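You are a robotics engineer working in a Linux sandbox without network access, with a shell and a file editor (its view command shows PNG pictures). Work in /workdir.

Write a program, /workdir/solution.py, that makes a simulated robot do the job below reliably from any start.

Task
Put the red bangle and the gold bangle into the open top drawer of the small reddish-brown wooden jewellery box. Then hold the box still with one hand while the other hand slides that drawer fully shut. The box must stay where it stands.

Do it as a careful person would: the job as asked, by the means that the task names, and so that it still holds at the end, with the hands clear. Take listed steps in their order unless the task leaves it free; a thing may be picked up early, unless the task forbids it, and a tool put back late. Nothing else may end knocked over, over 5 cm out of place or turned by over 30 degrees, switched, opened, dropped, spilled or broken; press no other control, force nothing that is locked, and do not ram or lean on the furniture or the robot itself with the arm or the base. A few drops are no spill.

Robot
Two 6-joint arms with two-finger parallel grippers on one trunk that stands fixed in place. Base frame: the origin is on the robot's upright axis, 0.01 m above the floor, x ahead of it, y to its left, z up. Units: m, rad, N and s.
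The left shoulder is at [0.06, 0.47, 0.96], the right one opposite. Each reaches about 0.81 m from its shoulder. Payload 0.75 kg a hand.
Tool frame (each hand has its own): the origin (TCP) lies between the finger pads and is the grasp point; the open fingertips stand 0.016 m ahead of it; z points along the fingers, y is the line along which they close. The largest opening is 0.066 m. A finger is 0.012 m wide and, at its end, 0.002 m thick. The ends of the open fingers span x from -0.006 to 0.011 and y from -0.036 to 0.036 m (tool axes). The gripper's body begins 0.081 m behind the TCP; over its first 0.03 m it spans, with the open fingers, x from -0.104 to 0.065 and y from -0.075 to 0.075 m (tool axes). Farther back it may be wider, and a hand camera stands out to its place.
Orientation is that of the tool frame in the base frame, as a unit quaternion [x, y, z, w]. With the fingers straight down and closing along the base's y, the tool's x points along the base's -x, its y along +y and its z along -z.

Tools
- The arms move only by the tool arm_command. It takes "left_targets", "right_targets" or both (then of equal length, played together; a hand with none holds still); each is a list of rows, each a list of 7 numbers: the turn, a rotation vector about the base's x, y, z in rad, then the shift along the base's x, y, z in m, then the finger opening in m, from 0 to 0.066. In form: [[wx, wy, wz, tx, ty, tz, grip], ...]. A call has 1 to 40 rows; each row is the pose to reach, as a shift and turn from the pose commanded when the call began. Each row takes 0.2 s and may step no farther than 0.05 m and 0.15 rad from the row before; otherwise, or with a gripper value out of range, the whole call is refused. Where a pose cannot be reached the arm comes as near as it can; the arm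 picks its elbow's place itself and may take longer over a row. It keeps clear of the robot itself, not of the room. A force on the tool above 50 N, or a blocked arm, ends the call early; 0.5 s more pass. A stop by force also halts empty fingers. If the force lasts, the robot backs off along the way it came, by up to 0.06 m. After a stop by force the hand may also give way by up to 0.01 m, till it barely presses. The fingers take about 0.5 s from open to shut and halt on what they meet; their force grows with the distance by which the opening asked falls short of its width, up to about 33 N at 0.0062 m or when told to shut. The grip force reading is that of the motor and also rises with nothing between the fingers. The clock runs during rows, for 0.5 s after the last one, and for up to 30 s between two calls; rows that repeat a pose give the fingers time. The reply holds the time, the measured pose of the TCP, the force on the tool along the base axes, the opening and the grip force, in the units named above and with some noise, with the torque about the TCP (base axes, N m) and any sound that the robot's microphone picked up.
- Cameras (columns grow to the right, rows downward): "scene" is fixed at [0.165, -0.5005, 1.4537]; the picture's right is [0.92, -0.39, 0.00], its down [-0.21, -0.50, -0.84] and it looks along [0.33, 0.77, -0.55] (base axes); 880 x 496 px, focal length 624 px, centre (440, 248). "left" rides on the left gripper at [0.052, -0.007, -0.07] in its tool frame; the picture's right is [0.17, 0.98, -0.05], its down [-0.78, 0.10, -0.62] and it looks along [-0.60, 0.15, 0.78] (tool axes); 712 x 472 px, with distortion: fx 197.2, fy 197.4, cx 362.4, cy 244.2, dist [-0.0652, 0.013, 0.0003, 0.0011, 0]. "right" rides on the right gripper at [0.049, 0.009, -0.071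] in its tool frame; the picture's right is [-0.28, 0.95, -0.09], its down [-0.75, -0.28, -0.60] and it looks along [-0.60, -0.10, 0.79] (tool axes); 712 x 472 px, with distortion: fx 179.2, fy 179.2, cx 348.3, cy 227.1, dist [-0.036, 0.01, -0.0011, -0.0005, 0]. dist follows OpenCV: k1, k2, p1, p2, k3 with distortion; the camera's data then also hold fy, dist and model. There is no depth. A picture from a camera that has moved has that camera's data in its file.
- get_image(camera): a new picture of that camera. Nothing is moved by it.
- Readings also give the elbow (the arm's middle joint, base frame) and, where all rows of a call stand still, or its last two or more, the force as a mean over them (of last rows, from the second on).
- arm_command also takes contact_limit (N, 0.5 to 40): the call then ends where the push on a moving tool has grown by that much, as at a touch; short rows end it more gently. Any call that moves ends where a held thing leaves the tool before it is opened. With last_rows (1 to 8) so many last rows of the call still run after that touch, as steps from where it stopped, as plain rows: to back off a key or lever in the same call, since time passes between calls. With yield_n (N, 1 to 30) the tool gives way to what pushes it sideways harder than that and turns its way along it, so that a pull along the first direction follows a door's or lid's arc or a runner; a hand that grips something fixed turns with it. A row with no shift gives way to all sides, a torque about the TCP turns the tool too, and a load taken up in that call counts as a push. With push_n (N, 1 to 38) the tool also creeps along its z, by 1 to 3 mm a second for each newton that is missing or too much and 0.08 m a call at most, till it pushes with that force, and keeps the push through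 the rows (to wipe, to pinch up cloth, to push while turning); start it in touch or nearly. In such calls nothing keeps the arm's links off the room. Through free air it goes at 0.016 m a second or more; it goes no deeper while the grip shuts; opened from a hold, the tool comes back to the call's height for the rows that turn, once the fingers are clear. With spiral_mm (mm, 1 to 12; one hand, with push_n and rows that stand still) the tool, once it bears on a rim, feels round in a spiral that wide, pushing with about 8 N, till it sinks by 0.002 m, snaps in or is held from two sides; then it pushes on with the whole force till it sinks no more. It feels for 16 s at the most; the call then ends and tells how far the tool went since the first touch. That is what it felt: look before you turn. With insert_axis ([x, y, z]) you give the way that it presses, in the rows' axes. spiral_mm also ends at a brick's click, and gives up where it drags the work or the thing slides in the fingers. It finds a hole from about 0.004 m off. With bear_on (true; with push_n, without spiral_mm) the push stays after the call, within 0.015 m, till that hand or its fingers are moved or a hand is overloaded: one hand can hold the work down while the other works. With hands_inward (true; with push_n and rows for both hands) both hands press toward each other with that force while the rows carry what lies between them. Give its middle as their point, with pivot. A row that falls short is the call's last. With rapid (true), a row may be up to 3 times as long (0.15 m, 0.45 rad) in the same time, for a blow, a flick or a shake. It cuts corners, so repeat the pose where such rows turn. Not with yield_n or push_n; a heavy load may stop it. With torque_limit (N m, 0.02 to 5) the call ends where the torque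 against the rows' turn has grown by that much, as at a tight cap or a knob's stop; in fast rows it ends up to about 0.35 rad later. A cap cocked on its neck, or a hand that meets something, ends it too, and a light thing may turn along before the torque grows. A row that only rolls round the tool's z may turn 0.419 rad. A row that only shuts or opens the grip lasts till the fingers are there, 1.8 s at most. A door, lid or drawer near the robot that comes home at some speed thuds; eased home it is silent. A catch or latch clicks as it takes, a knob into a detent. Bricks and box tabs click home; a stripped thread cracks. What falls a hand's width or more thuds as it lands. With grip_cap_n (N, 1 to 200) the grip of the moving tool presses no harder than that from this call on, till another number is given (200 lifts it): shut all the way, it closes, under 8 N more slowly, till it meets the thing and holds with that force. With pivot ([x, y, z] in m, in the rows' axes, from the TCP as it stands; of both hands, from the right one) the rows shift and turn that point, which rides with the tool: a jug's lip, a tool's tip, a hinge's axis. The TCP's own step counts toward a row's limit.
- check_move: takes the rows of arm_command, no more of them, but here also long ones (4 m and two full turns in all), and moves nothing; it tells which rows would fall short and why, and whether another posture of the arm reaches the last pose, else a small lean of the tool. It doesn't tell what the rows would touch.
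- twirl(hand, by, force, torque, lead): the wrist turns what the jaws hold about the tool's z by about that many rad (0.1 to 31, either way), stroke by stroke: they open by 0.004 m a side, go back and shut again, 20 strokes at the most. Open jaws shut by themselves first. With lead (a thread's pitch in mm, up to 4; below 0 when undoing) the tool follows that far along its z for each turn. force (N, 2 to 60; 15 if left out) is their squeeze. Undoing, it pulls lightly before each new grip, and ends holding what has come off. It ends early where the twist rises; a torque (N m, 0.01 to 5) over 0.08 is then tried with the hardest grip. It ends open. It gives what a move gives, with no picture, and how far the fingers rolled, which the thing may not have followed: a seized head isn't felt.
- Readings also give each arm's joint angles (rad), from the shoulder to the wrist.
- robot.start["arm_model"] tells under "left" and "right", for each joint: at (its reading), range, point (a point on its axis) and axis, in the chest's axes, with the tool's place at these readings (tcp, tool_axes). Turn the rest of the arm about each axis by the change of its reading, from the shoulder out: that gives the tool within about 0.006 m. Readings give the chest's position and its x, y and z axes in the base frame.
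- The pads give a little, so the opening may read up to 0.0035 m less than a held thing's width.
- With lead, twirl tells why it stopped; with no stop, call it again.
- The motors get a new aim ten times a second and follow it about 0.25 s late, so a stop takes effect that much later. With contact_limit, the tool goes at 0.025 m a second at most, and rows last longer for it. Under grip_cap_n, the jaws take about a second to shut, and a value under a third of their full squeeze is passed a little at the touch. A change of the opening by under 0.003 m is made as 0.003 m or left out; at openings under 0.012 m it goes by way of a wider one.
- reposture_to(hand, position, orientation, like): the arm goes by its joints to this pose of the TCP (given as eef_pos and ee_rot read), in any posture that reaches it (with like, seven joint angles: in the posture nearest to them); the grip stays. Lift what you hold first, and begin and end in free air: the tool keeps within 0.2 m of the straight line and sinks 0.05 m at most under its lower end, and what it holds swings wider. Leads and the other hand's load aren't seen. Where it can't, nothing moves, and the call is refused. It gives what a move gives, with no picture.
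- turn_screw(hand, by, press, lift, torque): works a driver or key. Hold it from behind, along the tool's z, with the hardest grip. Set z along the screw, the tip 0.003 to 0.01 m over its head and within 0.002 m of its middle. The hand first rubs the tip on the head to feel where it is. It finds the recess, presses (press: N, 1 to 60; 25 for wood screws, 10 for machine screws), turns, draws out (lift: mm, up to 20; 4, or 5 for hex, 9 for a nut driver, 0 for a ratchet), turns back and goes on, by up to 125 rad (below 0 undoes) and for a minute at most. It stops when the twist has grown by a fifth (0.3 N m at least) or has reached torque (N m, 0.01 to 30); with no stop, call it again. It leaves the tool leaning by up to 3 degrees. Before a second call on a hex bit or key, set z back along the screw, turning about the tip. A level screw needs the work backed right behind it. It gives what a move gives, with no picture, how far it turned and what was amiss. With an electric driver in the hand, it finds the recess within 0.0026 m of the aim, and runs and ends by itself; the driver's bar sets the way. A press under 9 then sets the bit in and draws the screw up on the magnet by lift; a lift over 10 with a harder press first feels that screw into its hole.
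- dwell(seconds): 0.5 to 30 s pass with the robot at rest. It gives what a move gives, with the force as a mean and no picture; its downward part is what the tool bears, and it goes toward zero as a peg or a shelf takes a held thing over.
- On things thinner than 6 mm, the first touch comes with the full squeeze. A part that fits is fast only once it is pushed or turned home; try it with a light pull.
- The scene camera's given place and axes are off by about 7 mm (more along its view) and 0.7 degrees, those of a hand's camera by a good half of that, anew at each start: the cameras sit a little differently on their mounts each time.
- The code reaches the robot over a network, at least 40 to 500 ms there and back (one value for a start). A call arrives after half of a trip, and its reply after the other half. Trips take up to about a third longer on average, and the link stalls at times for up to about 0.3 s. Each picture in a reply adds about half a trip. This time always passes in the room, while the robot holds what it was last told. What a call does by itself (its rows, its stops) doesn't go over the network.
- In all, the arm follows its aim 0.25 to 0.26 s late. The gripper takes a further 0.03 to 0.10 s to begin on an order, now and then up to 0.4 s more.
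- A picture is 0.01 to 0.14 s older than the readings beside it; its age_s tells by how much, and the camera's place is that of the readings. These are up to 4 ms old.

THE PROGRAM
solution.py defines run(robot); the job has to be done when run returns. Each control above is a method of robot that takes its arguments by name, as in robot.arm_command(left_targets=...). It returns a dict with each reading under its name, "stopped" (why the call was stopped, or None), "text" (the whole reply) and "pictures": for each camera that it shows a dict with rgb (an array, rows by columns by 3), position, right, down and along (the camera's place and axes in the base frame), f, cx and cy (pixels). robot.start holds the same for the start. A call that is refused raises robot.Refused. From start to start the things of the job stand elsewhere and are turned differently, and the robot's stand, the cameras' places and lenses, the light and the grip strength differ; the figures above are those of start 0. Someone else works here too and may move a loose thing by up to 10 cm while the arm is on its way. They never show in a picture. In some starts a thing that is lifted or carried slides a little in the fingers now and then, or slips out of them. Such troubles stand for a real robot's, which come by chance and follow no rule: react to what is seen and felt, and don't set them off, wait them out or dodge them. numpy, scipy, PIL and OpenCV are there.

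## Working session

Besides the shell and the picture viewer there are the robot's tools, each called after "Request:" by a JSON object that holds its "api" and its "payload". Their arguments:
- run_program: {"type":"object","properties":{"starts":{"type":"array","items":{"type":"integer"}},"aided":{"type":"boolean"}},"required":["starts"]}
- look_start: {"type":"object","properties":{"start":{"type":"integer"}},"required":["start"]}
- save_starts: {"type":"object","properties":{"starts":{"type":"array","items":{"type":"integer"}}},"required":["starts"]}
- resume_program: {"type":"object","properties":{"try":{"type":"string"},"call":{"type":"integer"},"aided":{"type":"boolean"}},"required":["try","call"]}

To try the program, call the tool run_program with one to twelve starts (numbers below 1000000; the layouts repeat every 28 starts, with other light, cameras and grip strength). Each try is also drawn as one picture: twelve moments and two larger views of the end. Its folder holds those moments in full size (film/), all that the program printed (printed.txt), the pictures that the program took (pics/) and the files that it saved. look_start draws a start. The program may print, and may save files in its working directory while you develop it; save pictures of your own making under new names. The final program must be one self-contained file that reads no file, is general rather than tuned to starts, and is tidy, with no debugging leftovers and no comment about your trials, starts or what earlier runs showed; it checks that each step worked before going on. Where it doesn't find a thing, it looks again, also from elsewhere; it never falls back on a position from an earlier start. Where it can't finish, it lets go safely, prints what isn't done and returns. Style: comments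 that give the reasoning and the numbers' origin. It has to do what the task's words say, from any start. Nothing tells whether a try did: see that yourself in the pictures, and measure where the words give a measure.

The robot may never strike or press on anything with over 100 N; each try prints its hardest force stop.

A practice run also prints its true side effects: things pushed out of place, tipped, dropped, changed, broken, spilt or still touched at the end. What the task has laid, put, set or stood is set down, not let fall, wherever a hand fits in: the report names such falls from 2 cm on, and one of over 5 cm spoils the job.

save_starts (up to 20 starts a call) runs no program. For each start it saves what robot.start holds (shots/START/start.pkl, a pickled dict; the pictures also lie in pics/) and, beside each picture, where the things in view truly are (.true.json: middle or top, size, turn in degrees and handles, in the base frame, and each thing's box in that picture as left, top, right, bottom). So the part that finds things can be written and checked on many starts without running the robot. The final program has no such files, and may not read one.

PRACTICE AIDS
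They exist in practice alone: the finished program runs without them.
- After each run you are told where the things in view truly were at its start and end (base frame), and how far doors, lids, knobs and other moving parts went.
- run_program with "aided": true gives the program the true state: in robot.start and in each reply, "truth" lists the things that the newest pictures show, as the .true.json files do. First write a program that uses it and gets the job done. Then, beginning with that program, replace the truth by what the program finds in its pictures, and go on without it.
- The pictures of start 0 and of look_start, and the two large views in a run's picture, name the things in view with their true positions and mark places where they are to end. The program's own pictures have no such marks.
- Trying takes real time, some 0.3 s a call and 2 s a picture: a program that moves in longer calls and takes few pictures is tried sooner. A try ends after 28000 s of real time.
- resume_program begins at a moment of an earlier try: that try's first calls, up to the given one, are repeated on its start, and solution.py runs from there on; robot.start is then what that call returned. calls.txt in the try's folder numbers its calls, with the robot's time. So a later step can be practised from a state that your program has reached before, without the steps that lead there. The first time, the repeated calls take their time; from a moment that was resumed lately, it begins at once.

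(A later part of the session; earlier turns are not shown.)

```bash
cd /workdir && ls && ls dev parts && cat dev/build.sh && wc parts/*
```

```text
dev
parts
pics
runs
shots
solution.py
start0
dev:
an0.py
an1.py
build.sh
common.py
ed.py
hooks.py
kin0.py
lg.sh
lib0.py
m1.png
m2.png
mont.py
ov.sh
reach.py
show.py
sol.py
t_acc.py
t_acc2.py
t_col.py
t_dims.py
t_err.py
t_filter.py
t_fing.py
t_hand.py
t_held.py
t_hold.py
t_joint.py
t_k.py
t_plan.py
t_rf.py
t_rf2.py
t_ring.py
t_rs.py
t_scene.py
tab.py

parts:
p1_base.py
p2_model.py
p3_vision.py
p4_rings.py
p5_arm.py
p6_world.py
p7_plan.py
p8_task.py
#!/bin/bash
cd /workdir
if [ "$1" = final ]; then cat parts/p*.py > solution.py; else cat parts/p*.py dev/hooks.py > solution.py; fi
python -B -c "import solution" && wc -l solution.py
  104   504  3675 parts/p1_base.py
  185  1245  9156 parts/p2_model.py
  263  1775 13962 parts/p3_vision.py
   69   506  3780 parts/p4_rings.py
  217  1442 11882 parts/p5_arm.py
  259  1541 13135 parts/p6_world.py
  405  2860 22876 parts/p7_plan.py
  314  1541 14321 parts/p8_task.py
 1816 11414 92787 total
```

```bash
cd /workdir && cat parts/p1_base* parts/p2_model* parts/p3_vision*
```

```text
"""Put two bangles into the open top drawer of a jewellery box, hold the box, shut the drawer.

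Seeing.   A block model of the box is fitted to the edges in every picture. One Kalman filter
          holds the box's pose and size together with the pose errors of the three cameras, so
          each picture of the box also tells where that hand truly is. Bangles are found as
          rings on the plane on which the box stands.
Planning. Grasps, set-downs, viewpoints and the two closing poses are chosen among sampled
          poses by reach and by clearance from the box, the table, the other arm and all
          places that were not seen to be empty.
Moving.   The arms are soft and their joints have play, and the force reading is mostly
          friction. So the play is taken up joint by joint, and a touch is known by the
          measured position no longer following the command.
"""
import itertools
from dataclasses import dataclass

import cv2
import numpy as np
from scipy import ndimage
from scipy.sparse import csgraph
from scipy.spatial import KDTree
from scipy.spatial.transform import Rotation

HANDS = ("left", "right")
UP = np.array([0.0, 0.0, 1.0])


class Failed(Exception):
    """A step did not work; the text says which."""


# ---------------------------------------------------------------- small geometry

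def turn(vector):
    """Rotation matrix (or matrices) of a rotation vector (or vectors)."""
    return Rotation.from_rotvec(vector).as_matrix()


def turn_of(matrix):
    return Rotation.from_matrix(matrix).as_rotvec()


def about(axis, angle):
    """Rotation about the axis "x", "y" or "z"; the angle may be an array."""
    return turn(np.multiply.outer(angle, np.eye(3)["xyz".index(axis)]))


def turned(axes, vectors):
    """Each vector turned by its own matrix."""
    return np.einsum("...ij,...j->...i", axes, vectors)


def placed(position, axes, points):
    """The same points carried to one pose or to many."""
    return position[..., None, :] + points @ np.swapaxes(axes, -1, -2)


def norm(vectors):
    return np.sqrt(np.einsum("...i,...i->...", vectors, vectors))


def unit(vectors):
    return vectors / (norm(vectors)[..., None] + 1e-12)


def ramp(value, zero, one):
    """0 at `zero`, 1 at `one`, straight in between and level beyond."""
    return np.clip((value - zero) / (one - zero), 0.0, 1.0)


def first(items):
    return items[0]


def combinations(*choices):
    """All combinations of the choices, as one array per choice."""
    return np.array(list(itertools.product(*choices)), float).T


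def circle(count):
    """Unit vectors round the z axis."""
    angle = np.arange(count) * 2 * np.pi / count
    return np.stack([np.cos(angle), np.sin(angle), np.zeros(count)], -1)


def block_distance(points, low, high):
    """Distance of points from an upright block, below zero inside it."""
    x, y, z = (np.maximum(low[i] - points[..., i], points[..., i] - high[i]) for i in range(3))
    outside = np.sqrt(np.maximum(x, 0) ** 2 + np.maximum(y, 0) ** 2 + np.maximum(z, 0) ** 2)
    return outside + np.minimum(np.maximum(np.maximum(x, y), z), 0)


def block_entry(eye, points, low, high):
    """For each point and block: the share of the way from the eye at which the line of sight
    enters the block, infinite if it never does."""
    enter, leave = -np.inf, np.inf
    for i in range(3):
        way = points[:, i, None] - eye[i] + 1e-12
        one, two = (low[:, i] - eye[i]) / way, (high[:, i] - eye[i]) / way
        enter = np.maximum(enter, np.minimum(one, two))
        leave = np.minimum(leave, np.maximum(one, two))
    return np.where((enter < leave) & (enter > 0), enter, np.inf)


# ---------------------------------------------------------------- shapes

# The box's proportions, measured from pictures of it, for a box 0.197 m wide. Its true size is
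# fitted as a scale, which the bangles share. Axes: x to the right as one faces the drawers,
# y toward the back, z up; the origin is the middle of its foot.
HALF_W, HALF_D, HEIGHT = 0.0983, 0.0735, 0.191
BOARD = 0.0065
SIDE_Y = -0.069                                                       # the top juts out beyond
FRONT_X, FRONT_Y, FRONT_Z = 0.0846, (-0.0738, -0.0676), (0.141, 0.178)  # top drawer's front, shut
TRAY_X, TRAY_Y, TRAY_Z = 0.0787, (-0.064, 0.057), (0.146, 0.1746)     # its inside, floor to rim
TRAY_UNDER = 0.140
TRINKETS_Y = -0.027                                                   # finger rings lie up to here
LINING_WALL = 0.0037
KNOB_Z = 0.160
FULL_TRAVEL = 0.098
RING_RADIUS, TUBE_RADIUS = 0.0297, 0.0038                            # a bangle is a torus
# The dresser grows with the box: its top is this high at scale 1, give or take the robot's
# stand. That only guides the first search; the cameras and the fingers measure the height.
DRESSER_HEIGHT = 0.774
OTHER, WOOD, LINING = 0, 1, 2


def box_blocks():
    """The box as blocks: rows of x, y and z ranges, material, and 1 if part of the drawer."""
    inner, under = HALF_W - BOARD, HEIGHT - BOARD
    outer, bottom = TRAY_X + LINING_WALL, TRAY_UNDER
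    return np.array([
        (-HALF_W, HALF_W, -HALF_D, HALF_D, under, HEIGHT, WOOD, 0),
        (-HALF_W, -inner, SIDE_Y, HALF_D, 0, under, WOOD, 0),
        (inner, HALF_W, SIDE_Y, HALF_D, 0, under, WOOD, 0),
        (-inner, inner, HALF_D - BOARD, HALF_D, 0, under, WOOD, 0),
        (-inner, inner, FRONT_Y[0], HALF_D, 0, TRAY_UNDER - 0.002, WOOD, 0),
        (-FRONT_X, FRONT_X, *FRONT_Y, *FRONT_Z, WOOD, 1),
        (-outer, outer, FRONT_Y[1], TRAY_Y[1], bottom, TRAY_Z[0], LINING, 1),
        (-outer, -TRAY_X, FRONT_Y[1], TRAY_Y[1], *TRAY_Z, LINING, 1),
        (TRAY_X, outer, FRONT_Y[1], TRAY_Y[1], *TRAY_Z, LINING, 1),
        (-outer, outer, FRONT_Y[1], TRAY_Y[0], *TRAY_Z, LINING, 1),
        (-outer, outer, TRAY_Y[1], TRAY_Y[1] + LINING_WALL, bottom, TRAY_Z[1], LINING, 1),
        (-0.06, 0.06, TRAY_Y[0], TRINKETS_Y, TRAY_Z[0], TRAY_Z[0] + 0.006, LINING, 1),
        (-0.006, 0.006, FRONT_Y[0] - 0.014, FRONT_Y[0], KNOB_Z - 0.006, KNOB_Z + 0.006, OTHER, 1)])


def box_edges(spacing=0.007):
    """Points on the box's telling edges: place, direction, and 1 if part of the drawer."""
    lines = []
    for y in (-HALF_D, HALF_D):
        lines.append(((-HALF_W, y, HEIGHT), (HALF_W, y, HEIGHT), 0))
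    lines.append(((-HALF_W, -HALF_D, HEIGHT - BOARD), (HALF_W, -HALF_D, HEIGHT - BOARD), 0))
    lines.append(((-HALF_W, HALF_D, 0), (HALF_W, HALF_D, 0), 0))
    for y, z in itertools.product(FRONT_Y, FRONT_Z):
        lines.append(((-FRONT_X, y, z), (FRONT_X, y, z), 1))
    for side in (-1, 1):
        x = side * HALF_W
        lines += [((x, -HALF_D, z), (x, HALF_D, z), 0) for z in (0, HEIGHT)]
        lines += [((x, y, 0), (x, y, HEIGHT - BOARD), 0) for y in (SIDE_Y, HALF_D)]
        x = side * FRONT_X
        lines += [((x, y, FRONT_Z[0]), (x, y, FRONT_Z[1]), 1) for y in FRONT_Y]
        outer = TRAY_X + LINING_WALL
        for x, z in ((outer, TRAY_Z[1]), (outer, TRAY_UNDER), (TRAY_X, TRAY_Z[0])):
            lines.append(((side * x, TRAY_Y[0], z), (side * x, TRAY_Y[1], z), 1))
    rows = []
    for start, end, slides in lines:
        span = np.subtract(end, start)
        count = round(norm(span) / spacing)
        rows += [np.r_[start + span * (i + 0.5) / count, unit(span), slides] for i in range(count)]
    rows = np.array(rows)
    return rows[:, :3], rows[:, 3:6], rows[:, 6]


BLOCKS = box_blocks()
EDGE_POINTS, EDGE_WAYS, EDGE_SLIDES = box_edges()


class Box:
    """The jewellery box at a pose: x, y, z of its foot, yaw, scale, drawer travel (unscaled)."""

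    def __init__(self, pose):
        self.origin = np.array(pose[:3])
        self.yaw, self.scale, self.travel = pose[3:6]
        self.axes = about("z", self.yaw)
        self.table = self.origin[2]
        self.pull = np.array([0, -self.travel, 0])
        self.low = BLOCKS[:, 0:6:2] + np.outer(BLOCKS[:, 7], self.pull)
        self.high = BLOCKS[:, 1:6:2] + np.outer(BLOCKS[:, 7], self.pull)

    def world(self, points):
        return self.origin + self.scale * np.asarray(points) @ self.axes.T

    def local(self, points):
        return (points - self.origin) @ self.axes / self.scale

    def edges(self):
        return self.world(EDGE_POINTS + np.outer(EDGE_SLIDES, self.pull))

    def first_hit(self, eye, points):
        """For sight lines to the points: the share of the way at which each meets the box
        (infinite if it never does) and the material there."""
        enter = block_entry(self.local(eye), self.local(points), self.low, self.high)
        share, material = enter.min(1), BLOCKS[enter.argmin(1), 6]
        if self.travel < 0.02:  # the lining is then in the dark
            material[material == LINING] = WOOD
        return share, np.where(np.isfinite(share), material, OTHER).astype(int)

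    def may_hide(self, eye, points, margin=0.0):
        """Whether sight lines come near the box at all; much quicker than `hides`."""
        low, high = self.low.min(0) - margin, self.high.max(0) + margin
        enter = block_entry(self.local(eye), self.local(points), low[None], high[None])
        return (enter[:, 0] < 1) | (block_distance(self.local(eye), low, high) <= 0)

    def hides(self, eye, points):
        hidden = self.may_hide(eye, points)
        points = points[hidden]
        hidden[hidden] = (1 - self.first_hit(eye, points)[0]) * norm(points - eye) > 0.001
        return hidden

    def distance(self, points):
        """Distance of points from the box; exact where they are near it."""
        points = self.local(points)
        gap = block_distance(points, self.low.min(0), self.high.max(0))
        near = gap < 0.04
        gap[near] = np.min([block_distance(points[near], low, high)
                            for low, high in zip(self.low, self.high)], 0)
        return self.scale * gap


class Ring:
    """A bangle's centre and axes (z is square to its plane)."""

    def __init__(self, centre, axes=np.eye(3)):
        self.centre, self.axes = centre, axes

    def points(self, scale, count=16):
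        return self.centre + RING_RADIUS * scale * circle(count) @ self.axes.T


# The hand, in its tool frame: the task's figures, and the outline seen in pictures of it.
TIP = np.array([0.004, 0.0, 0.016])   # middle of the fingers' ends
TIP_HALF = 0.005
WIDE_OPEN = 0.066


def hand_outline(opening, camera):
    """Points on the edges of the hand's convex parts. The two fingers come first."""
    # Each part is a stack of rectangles: z, x from, x to, y from, y to.
    x, y, z = camera
    half = opening / 2
    fingers = [[(TIP[2], TIP[0] - TIP_HALF, TIP[0] + TIP_HALF, side * half, side * (half + 0.002)),
                (-0.040, -0.027, 0.027, side * half, side * (half + 0.023)),
                (-0.055, -0.027, 0.027, side * half, side * (half + 0.026))] for side in (-1, 1)]
    slides = [[(-0.055, -0.022, 0.022, side * half, side * (half + 0.036)),
               (-0.081, -0.022, 0.022, side * half, side * (half + 0.042))] for side in (-1, 1)]
    rail = [(-0.081, -0.030, 0.030, -0.075, 0.075), (-0.095, -0.030, 0.030, -0.075, 0.075)]
    wrist = [(-0.095, -0.032, 0.026, -0.030, 0.030), (-0.215, -0.030, 0.030, -0.030, 0.030)]
    housing = [(-0.096, -0.106, -0.070, -0.023, 0.023), (-0.135, -0.112, -0.030, -0.023, 0.023)]
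    lens = [(z + 0.005, x - 0.004, x + 0.012, y - 0.01, y + 0.01),
            (z - 0.018, x - 0.020, x + 0.015, y - 0.01, y + 0.01)]
    outlines = []
    for part in fingers + slides + [rail, wrist, housing, lens]:
        spacing = 0.007 if part in fingers else 0.02
        points = set()
        for one, two in zip(part, part[1:]):
            for z, x0, x1, y0, y1 in np.linspace(one, two, 2 + int((one[0] - two[0]) / spacing)):
                points.update(itertools.product(
                    np.linspace(x0, x1, 2 + int((x1 - x0) / 0.035)),
                    np.linspace(y0, y1, 2 + int(abs(y1 - y0) / 0.035)), [z]))
        outlines.append(np.array(sorted(points)))
    return outlines


def finger_edges(opening):
    """Points on the outline of the fingers' last 3 cm as the hand's camera sees it, their
    directions, and for each a point within the finger."""
    rows = []
    for side in (-1, 1):
        end = TIP + (0, side * (opening / 2 + 0.0005), 0)
        back = np.linspace(0.002, 0.032, 16)
        for start, way, lengths in (((-TIP_HALF, 0, 0), (-0.15, 0, -1), back),
                                    ((TIP_HALF, side * 0.001, 0), (0.245, side * 0.335, -1), back),
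                                    ((0, 0, 0), (1, 0, 0), np.linspace(-0.003, 0.003, 5))):
            for point in end + start + np.outer(lengths, way):
                within = end + (0, side * 0.001, -0.004) + (point - end) * (0, 0.5, 1)
                rows.append((point, way, within))
    return np.swapaxes(rows, 0, 1)


# ---------------------------------------------------------------- pictures

class Camera:
    """A camera at its given place. An `error` is the turn about `pivot` and the shift (six
    numbers, along `frame`) by which it truly lies off that place."""

    def __init__(self, picture, pivot=None, frame=None):
        self.position = np.array(picture["position"], float)
        self.axes = np.array([picture["right"], picture["down"], picture["along"]], float).T
        self.focal = np.array([picture["f"], picture.get("fy", picture["f"])])
        self.centre = np.array([picture["cx"], picture["cy"]]) - 0.5
        self.dist = np.array(picture.get("dist", np.zeros(5)), float)
        self.size = np.array(np.shape(picture["rgb"])[1::-1])
        self.pivot = self.position if pivot is None else pivot
        self.frame = self.axes if frame is None else frame
        self.error = np.zeros(6)
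        # The lens polynomial folds back far off the axis; beyond that nothing is in view.
        r2 = np.linspace(0, 3, 301) ** 2
        rising = 1 + r2 * (3 * self.dist[0] + r2 * (5 * self.dist[1] + 7 * r2 * self.dist[4]))
        self.widest = r2[np.cumprod(rising > 0.1) > 0].max()

    def true_pose(self, error=None):
        error = self.error if error is None else error
        twist = turn(self.frame @ error[:3])
        eye = self.pivot + twist @ (self.position - self.pivot) + self.frame @ error[3:]
        return eye, twist @ self.axes

    @property
    def eye(self):
        return self.true_pose()[0]

    def lens(self, local):
        """Pixels of points given in the camera's axes, and whether they are in the picture."""
        flat = local[..., :2] / np.maximum(local[..., 2:], 1e-3)
        r2 = (flat ** 2).sum(-1)
        inside = (r2 < self.widest) & (local[..., 2] > 0.02)
        flat = flat * np.sqrt(np.minimum(1, self.widest / (r2 + 1e-12)))[..., None]
        x, y, r2 = flat[..., 0], flat[..., 1], np.minimum(r2, self.widest)
        k1, k2, p1, p2, k3 = self.dist
        radial = 1 + r2 * (k1 + r2 * (k2 + r2 * k3))
        bent = np.stack([x * radial + 2 * p1 * x * y + p2 * (r2 + 2 * x * x),
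                         y * radial + p1 * (r2 + 2 * y * y) + 2 * p2 * x * y], -1)
        pixels = bent * self.focal + self.centre
        return pixels, inside & ((pixels > 2) & (pixels < self.size - 3)).all(-1)

    def project(self, points, error=None):
        eye, axes = self.true_pose(error)
        return self.lens((points - eye) @ axes)


class View(Camera):
    """A picture with its camera. Colours are kept as log brightness, log red/green and
    log green/blue: shadows hardly change the last two, and a colour cast only shifts them."""

    def __init__(self, name, picture, pivot=None, frame=None):
        super().__init__(picture, pivot, frame)
        self.name = name
        smooth = cv2.GaussianBlur(np.asarray(picture["rgb"], np.float32), (0, 0), 0.7)
        red, green, blue = np.log(smooth + 8).transpose(2, 0, 1)  # 8 tames the grain in the dark
        self.colours = np.dstack([(red + green + blue) / 3, red - green, green - blue])
        self.robot_mask = np.zeros(red.shape, np.uint8)

    def mask_out(self, parts):
        """Marks the pixels that these convex parts of the robot cover."""
        for points in parts:
            local = (points - self.position) @ self.axes
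            pixels = self.lens(local[local[:, 2] > 0.005])[0]
            if len(pixels) > 2:
                cv2.fillConvexPoly(self.robot_mask, cv2.convexHull(pixels.astype(np.int32)), 1)

    def unmasked(self, pixels):
        column, row = np.moveaxis(np.clip(pixels.round().astype(int), 0, self.size - 1), -1, 0)
        return self.robot_mask[row, column] == 0

    def sample(self, pixels):
        """Colours at a two-dimensional array of pixels."""
        return cv2.remap(self.colours, pixels.astype(np.float32), None, cv2.INTER_LINEAR,
                         borderMode=cv2.BORDER_REPLICATE)


# A change of hue tells more than one of brightness, which any shadow makes.
CONTRAST = np.array([1.0, 2.5, 2.5], np.float32)


def likeness(colours):
    """How well colours suit OTHER, WOOD and LINING. The hue is about -13 degrees for the lining,
    25 for the box and 53 for the dresser; in shade or under a cast the box's goes down to -45."""
    hue = np.degrees(np.arctan2(colours[..., 2], colours[..., 1]))
    tinted = ramp(norm(colours[..., 1:]), 0.05, 0.2) * ramp(hue, -60, -35)
    return np.stack([np.ones_like(hue), tinted * ramp(hue, 55, 36), tinted * ramp(hue, 22, 2)], -1)


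class Profiles:
    """The colours along short lines across an expected outline, and the steps in them."""

    def __init__(self, view, pixels, normals, pitch, reach):
        self.normals, self.pitch, self.reach = normals, pitch, reach
        self.offsets = np.arange(-reach, reach + 1)
        across = (normals * pitch[:, None])[:, None]
        along = across[..., ::-1] * (1, -1)
        lines = pixels[:, None] + self.offsets[:, None] * across
        self.colours = np.mean([view.sample(lines + s * along) for s in (-2, -1, 0, 1, 2)], 0)
        self.usable = view.unmasked(lines) & ((lines > 1) & (lines < view.size - 2)).all(-1)
        slope = ndimage.gaussian_filter1d(self.colours, 1.0, 1, order=1, mode="nearest")
        slope = norm(slope * CONTRAST)
        before, after = np.roll(slope, 1, 1), np.roll(slope, -1, 1)
        peak = (slope >= before) & (slope > after) & self.usable
        self.steps = peak * slope ** 2 / (slope ** 2 + 0.06 ** 2)  # wood grain stays under 0.06
        bend = np.minimum(before + after - 2 * slope, -1e-6)
        self.places = self.offsets + peak * 0.5 * (before - after) / bend

    def beside(self, offset):
        """The colours this many steps farther along each line."""
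        return self.colours[:, np.clip(self.offsets + self.reach + offset, 0, 2 * self.reach)]

    def jacobian(self, outline, state):
        """How far each point of outline(state) moves along its line, per unit of the state."""
        here = outline(state)
        moves = [outline(state + 1e-5 * way) - here for way in np.eye(len(state))]
        return (np.array(moves) * self.normals).sum(-1).T / (1e-5 * self.pitch[:, None])


def align(profiles, strength, jacobian, prior_offset, prior_cov, starts):
    """The change of state that lays an outline on the picture's edges.

    Neighbouring edges make false minima, so many starts drawn from the prior are pulled toward
    nearby edges with a shrinking capture range, and the one with the best support wins.
    Returns the change, its information matrix and each point's support (0 to 1).
    """
    # Neighbouring points share the model's errors, so each counts only as one with an error of
    # three steps would.
    point_weight = 1 / 3.0 ** 2
    prior = np.linalg.inv(prior_cov)
    draws = np.random.default_rng(0).standard_normal((starts, len(prior)))
    states = prior_offset + draws @ np.linalg.cholesky(prior_cov).T
    states[0] = 0
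    rows = np.arange(len(jacobian))
    outer = jacobian[:, :, None] * jacobian[:, None]
    for width in (6.0, 4.0, 2.5, 1.5) if starts > 1 else (2.0, 1.5):
        kernel = np.exp(-0.5 * (np.subtract.outer(profiles.offsets, profiles.offsets) / width) ** 2)
        kernel[:, [0, -1]] = 0
        near = strength @ kernel
        target = (strength * profiles.places) @ kernel / (near + 1e-9)
        for _ in range(4):
            at = np.clip((states @ jacobian.T).round().astype(int) + profiles.reach,
                         0, 2 * profiles.reach)
            support = np.minimum(near[rows, at], 1)
            weight = point_weight * support / (support + 0.3)
            information = np.tensordot(weight, outer, 1)
            pull = (weight * target[rows, at]) @ jacobian + prior @ prior_offset
            states = np.linalg.solve(information + prior, pull[..., None])[..., 0]
    off = states - prior_offset
    best = np.argmax(support.sum(1) - 0.5 * np.einsum("si,ij,sj->s", off, prior, off))
    return states[best], information[best], support[best]


def fit_fingers(view, opening):
    """The error of a hand camera's place on its mount, from where the open fingers appear, and
    the share of their outline that lies on edges."""
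    points, ways, within = finger_edges(opening)

    def outline(error, points=points):
        return view.project(placed(view.pivot, view.frame, points), error)[0]

    error, cov = np.zeros(6), np.diag(np.repeat((0.007, 0.0035), 3) ** 2)  # the task's figures
    for starts, reach in ((100, 40), (1, 8)):
        pixels = outline(error)
        normals = unit(outline(error, points + 0.001 * ways) - pixels)[:, ::-1] * (1, -1)
        normals *= np.sign((normals * (pixels - outline(error, within))).sum(1, keepdims=True))
        profiles = Profiles(view, pixels, normals, np.ones(len(pixels)), reach)
        # The fingers are greyer than what lies behind them.
        greyer = norm(profiles.beside(3)[..., 1:]) - norm(profiles.beside(-3)[..., 1:])
        change, _, support = align(profiles, profiles.steps * ramp(greyer, -0.3, 0.1).clip(0.5),
                                   profiles.jacobian(outline, error), -error, cov, starts)
        error = error + change
    return error, support.mean()


# ---------------------------------------------------------------- finding the box

def visible_edges(view, box, error):
    """The box's edge points in sight: indices, pixels, normals, pixels per metre, and the
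    materials on their two sides."""
    eye = view.true_pose(error)[0]
    points = box.edges()
    pixels, inside = view.project(points, error)
    index = np.flatnonzero(inside & view.unmasked(pixels) & ~box.hides(eye, points))
    points, pixels, ways = points[index], pixels[index], EDGE_WAYS[index] @ box.axes.T
    aside = 0.0015 * unit(np.cross(ways, points - eye))
    along = unit(view.project(points + 0.001 * ways, error)[0] - pixels)
    across = view.project(points + aside, error)[0] - pixels
    across -= along * (across * along).sum(-1, keepdims=True)
    sides = [box.first_hit(eye, points + side * aside)[1] for side in (-1, 1)]
    return index, pixels, unit(across), norm(across) / 0.0015, sides


def fit_box(view, prior, prior_cov):
    """Fits twelve numbers, the box's pose and the camera's error, to one picture.

    Returns them, their information matrix, the share of the outline that lies on fitting
    edges, and the number of outline points in sight.
    """
    state = prior.copy()
    for starts, reach in ((150, 45), (20, 15), (1, 8)):
        index, pixels, normals, zoom, sides = visible_edges(view, Box(state), state[6:])
        outline_points = sides[0] != sides[1]
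        if outline_points.sum() < 12:
            return prior, np.zeros((12, 12)), 0.0, 0
        profiles = Profiles(view, pixels, normals, np.clip(0.0006 * zoom, 1, 3), reach)
        rows = np.arange(len(index))
        one, two = likeness(profiles.beside(-3)), likeness(profiles.beside(3))
        suits = one[rows, :, sides[0]] * two[rows, :, sides[1]]
        # The box's colour on the outer side of its outline speaks against a step.
        for inner, outer, colour in ((*sides, two), (*sides[::-1], one)):
            suits *= 1 - 0.6 * colour[rows, :, inner] * (outline_points & (outer == OTHER))[:, None]
        # Creases within one material are rounded and shiny, so they count less.
        strength = profiles.steps * (0.25 + 0.75 * suits) * np.where(outline_points, 1, 0.25)[:, None]

        def outline(numbers):
            return view.project(Box(numbers).edges()[index], numbers[6:])[0]

        change, information, support = align(profiles, strength, profiles.jacobian(outline, state),
                                             prior - state, prior_cov, starts)
        state = state + change
    return state, information, support[outline_points].mean(), outline_points.sum()


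def box_guesses(view, cast, count=4):
    """Rough poses of the box, from anywhere in the arms' reach: a plain top of its wood's colour
    with edges round it and the lining's colour before one long side. `cast` is how much too
    blue the picture is supposed to be."""
    blurred = cv2.GaussianBlur(view.colours, (0, 0), 2)
    like = likeness(blurred + (0, 0, cast))
    edges = np.hypot(*[norm(cv2.Sobel(blurred, -1, *order) * CONTRAST) for order in ((1, 0), (0, 1))])
    edges = cv2.GaussianBlur(ramp(edges / 8, 0.02, 0.1), (0, 0), 2)
    top = combinations((-0.08, -0.03, 0.03, 0.08), (-0.055, 0, 0.055), [HEIGHT]).T
    tray = combinations((-0.06, -0.02, 0.02, 0.06), (-0.135, -0.1), [TRAY_Z[1]]).T
    rim = EDGE_POINTS[:, 2] >= FRONT_Z[1]
    rim = (EDGE_POINTS - np.outer(EDGE_SLIDES, (0, FULL_TRAVEL, 0)))[rim][::4]
    x, y, yaw, scale = combinations(np.arange(0.3, 0.85, 0.0125), np.arange(-0.6, 0.6, 0.0125),
                                    [0], (0.96, 1.04, 1.12))
    poses = np.stack([x, y, DRESSER_HEIGHT * scale - 0.01, yaw, scale, x * 0 + FULL_TRAVEL], 1)

    def mean_of(image, points):
        points = poses[:, None, :3] + poses[:, 4, None, None] * (points @ about("z", -poses[:, 3]))
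        pixels, inside = view.project(points)
        column, row = np.moveaxis(np.clip(pixels.round().astype(int), 0, view.size - 1), -1, 0)
        return np.where(inside & view.unmasked(pixels), image[row, column], 0.25).mean(1)

    plain_wood = like[..., WOOD] * (1 - 0.7 * like[..., LINING]) * (1 - edges)
    poses = poses[np.argsort(-mean_of(plain_wood, 0.05 * circle(8) + HEIGHT * UP))[:1500]]
    yaws = np.radians(np.arange(-180, 180, 10))
    poses = np.repeat(poses, len(yaws), 0)
    poses[:, 3] = np.resize(yaws, len(poses))
    score = mean_of(plain_wood, top) + mean_of(like[..., LINING], tray) + 1.5 * mean_of(edges, rim)
    guesses = []
    for _ in range(count):
        best = poses[score.argmax()]
        guesses.append(best)
        score[(norm(poses[:, :2] - best[:2]) < 0.04) & (np.cos(poses[:, 3] - best[3]) > 0.95)] = -1
    return guesses
```

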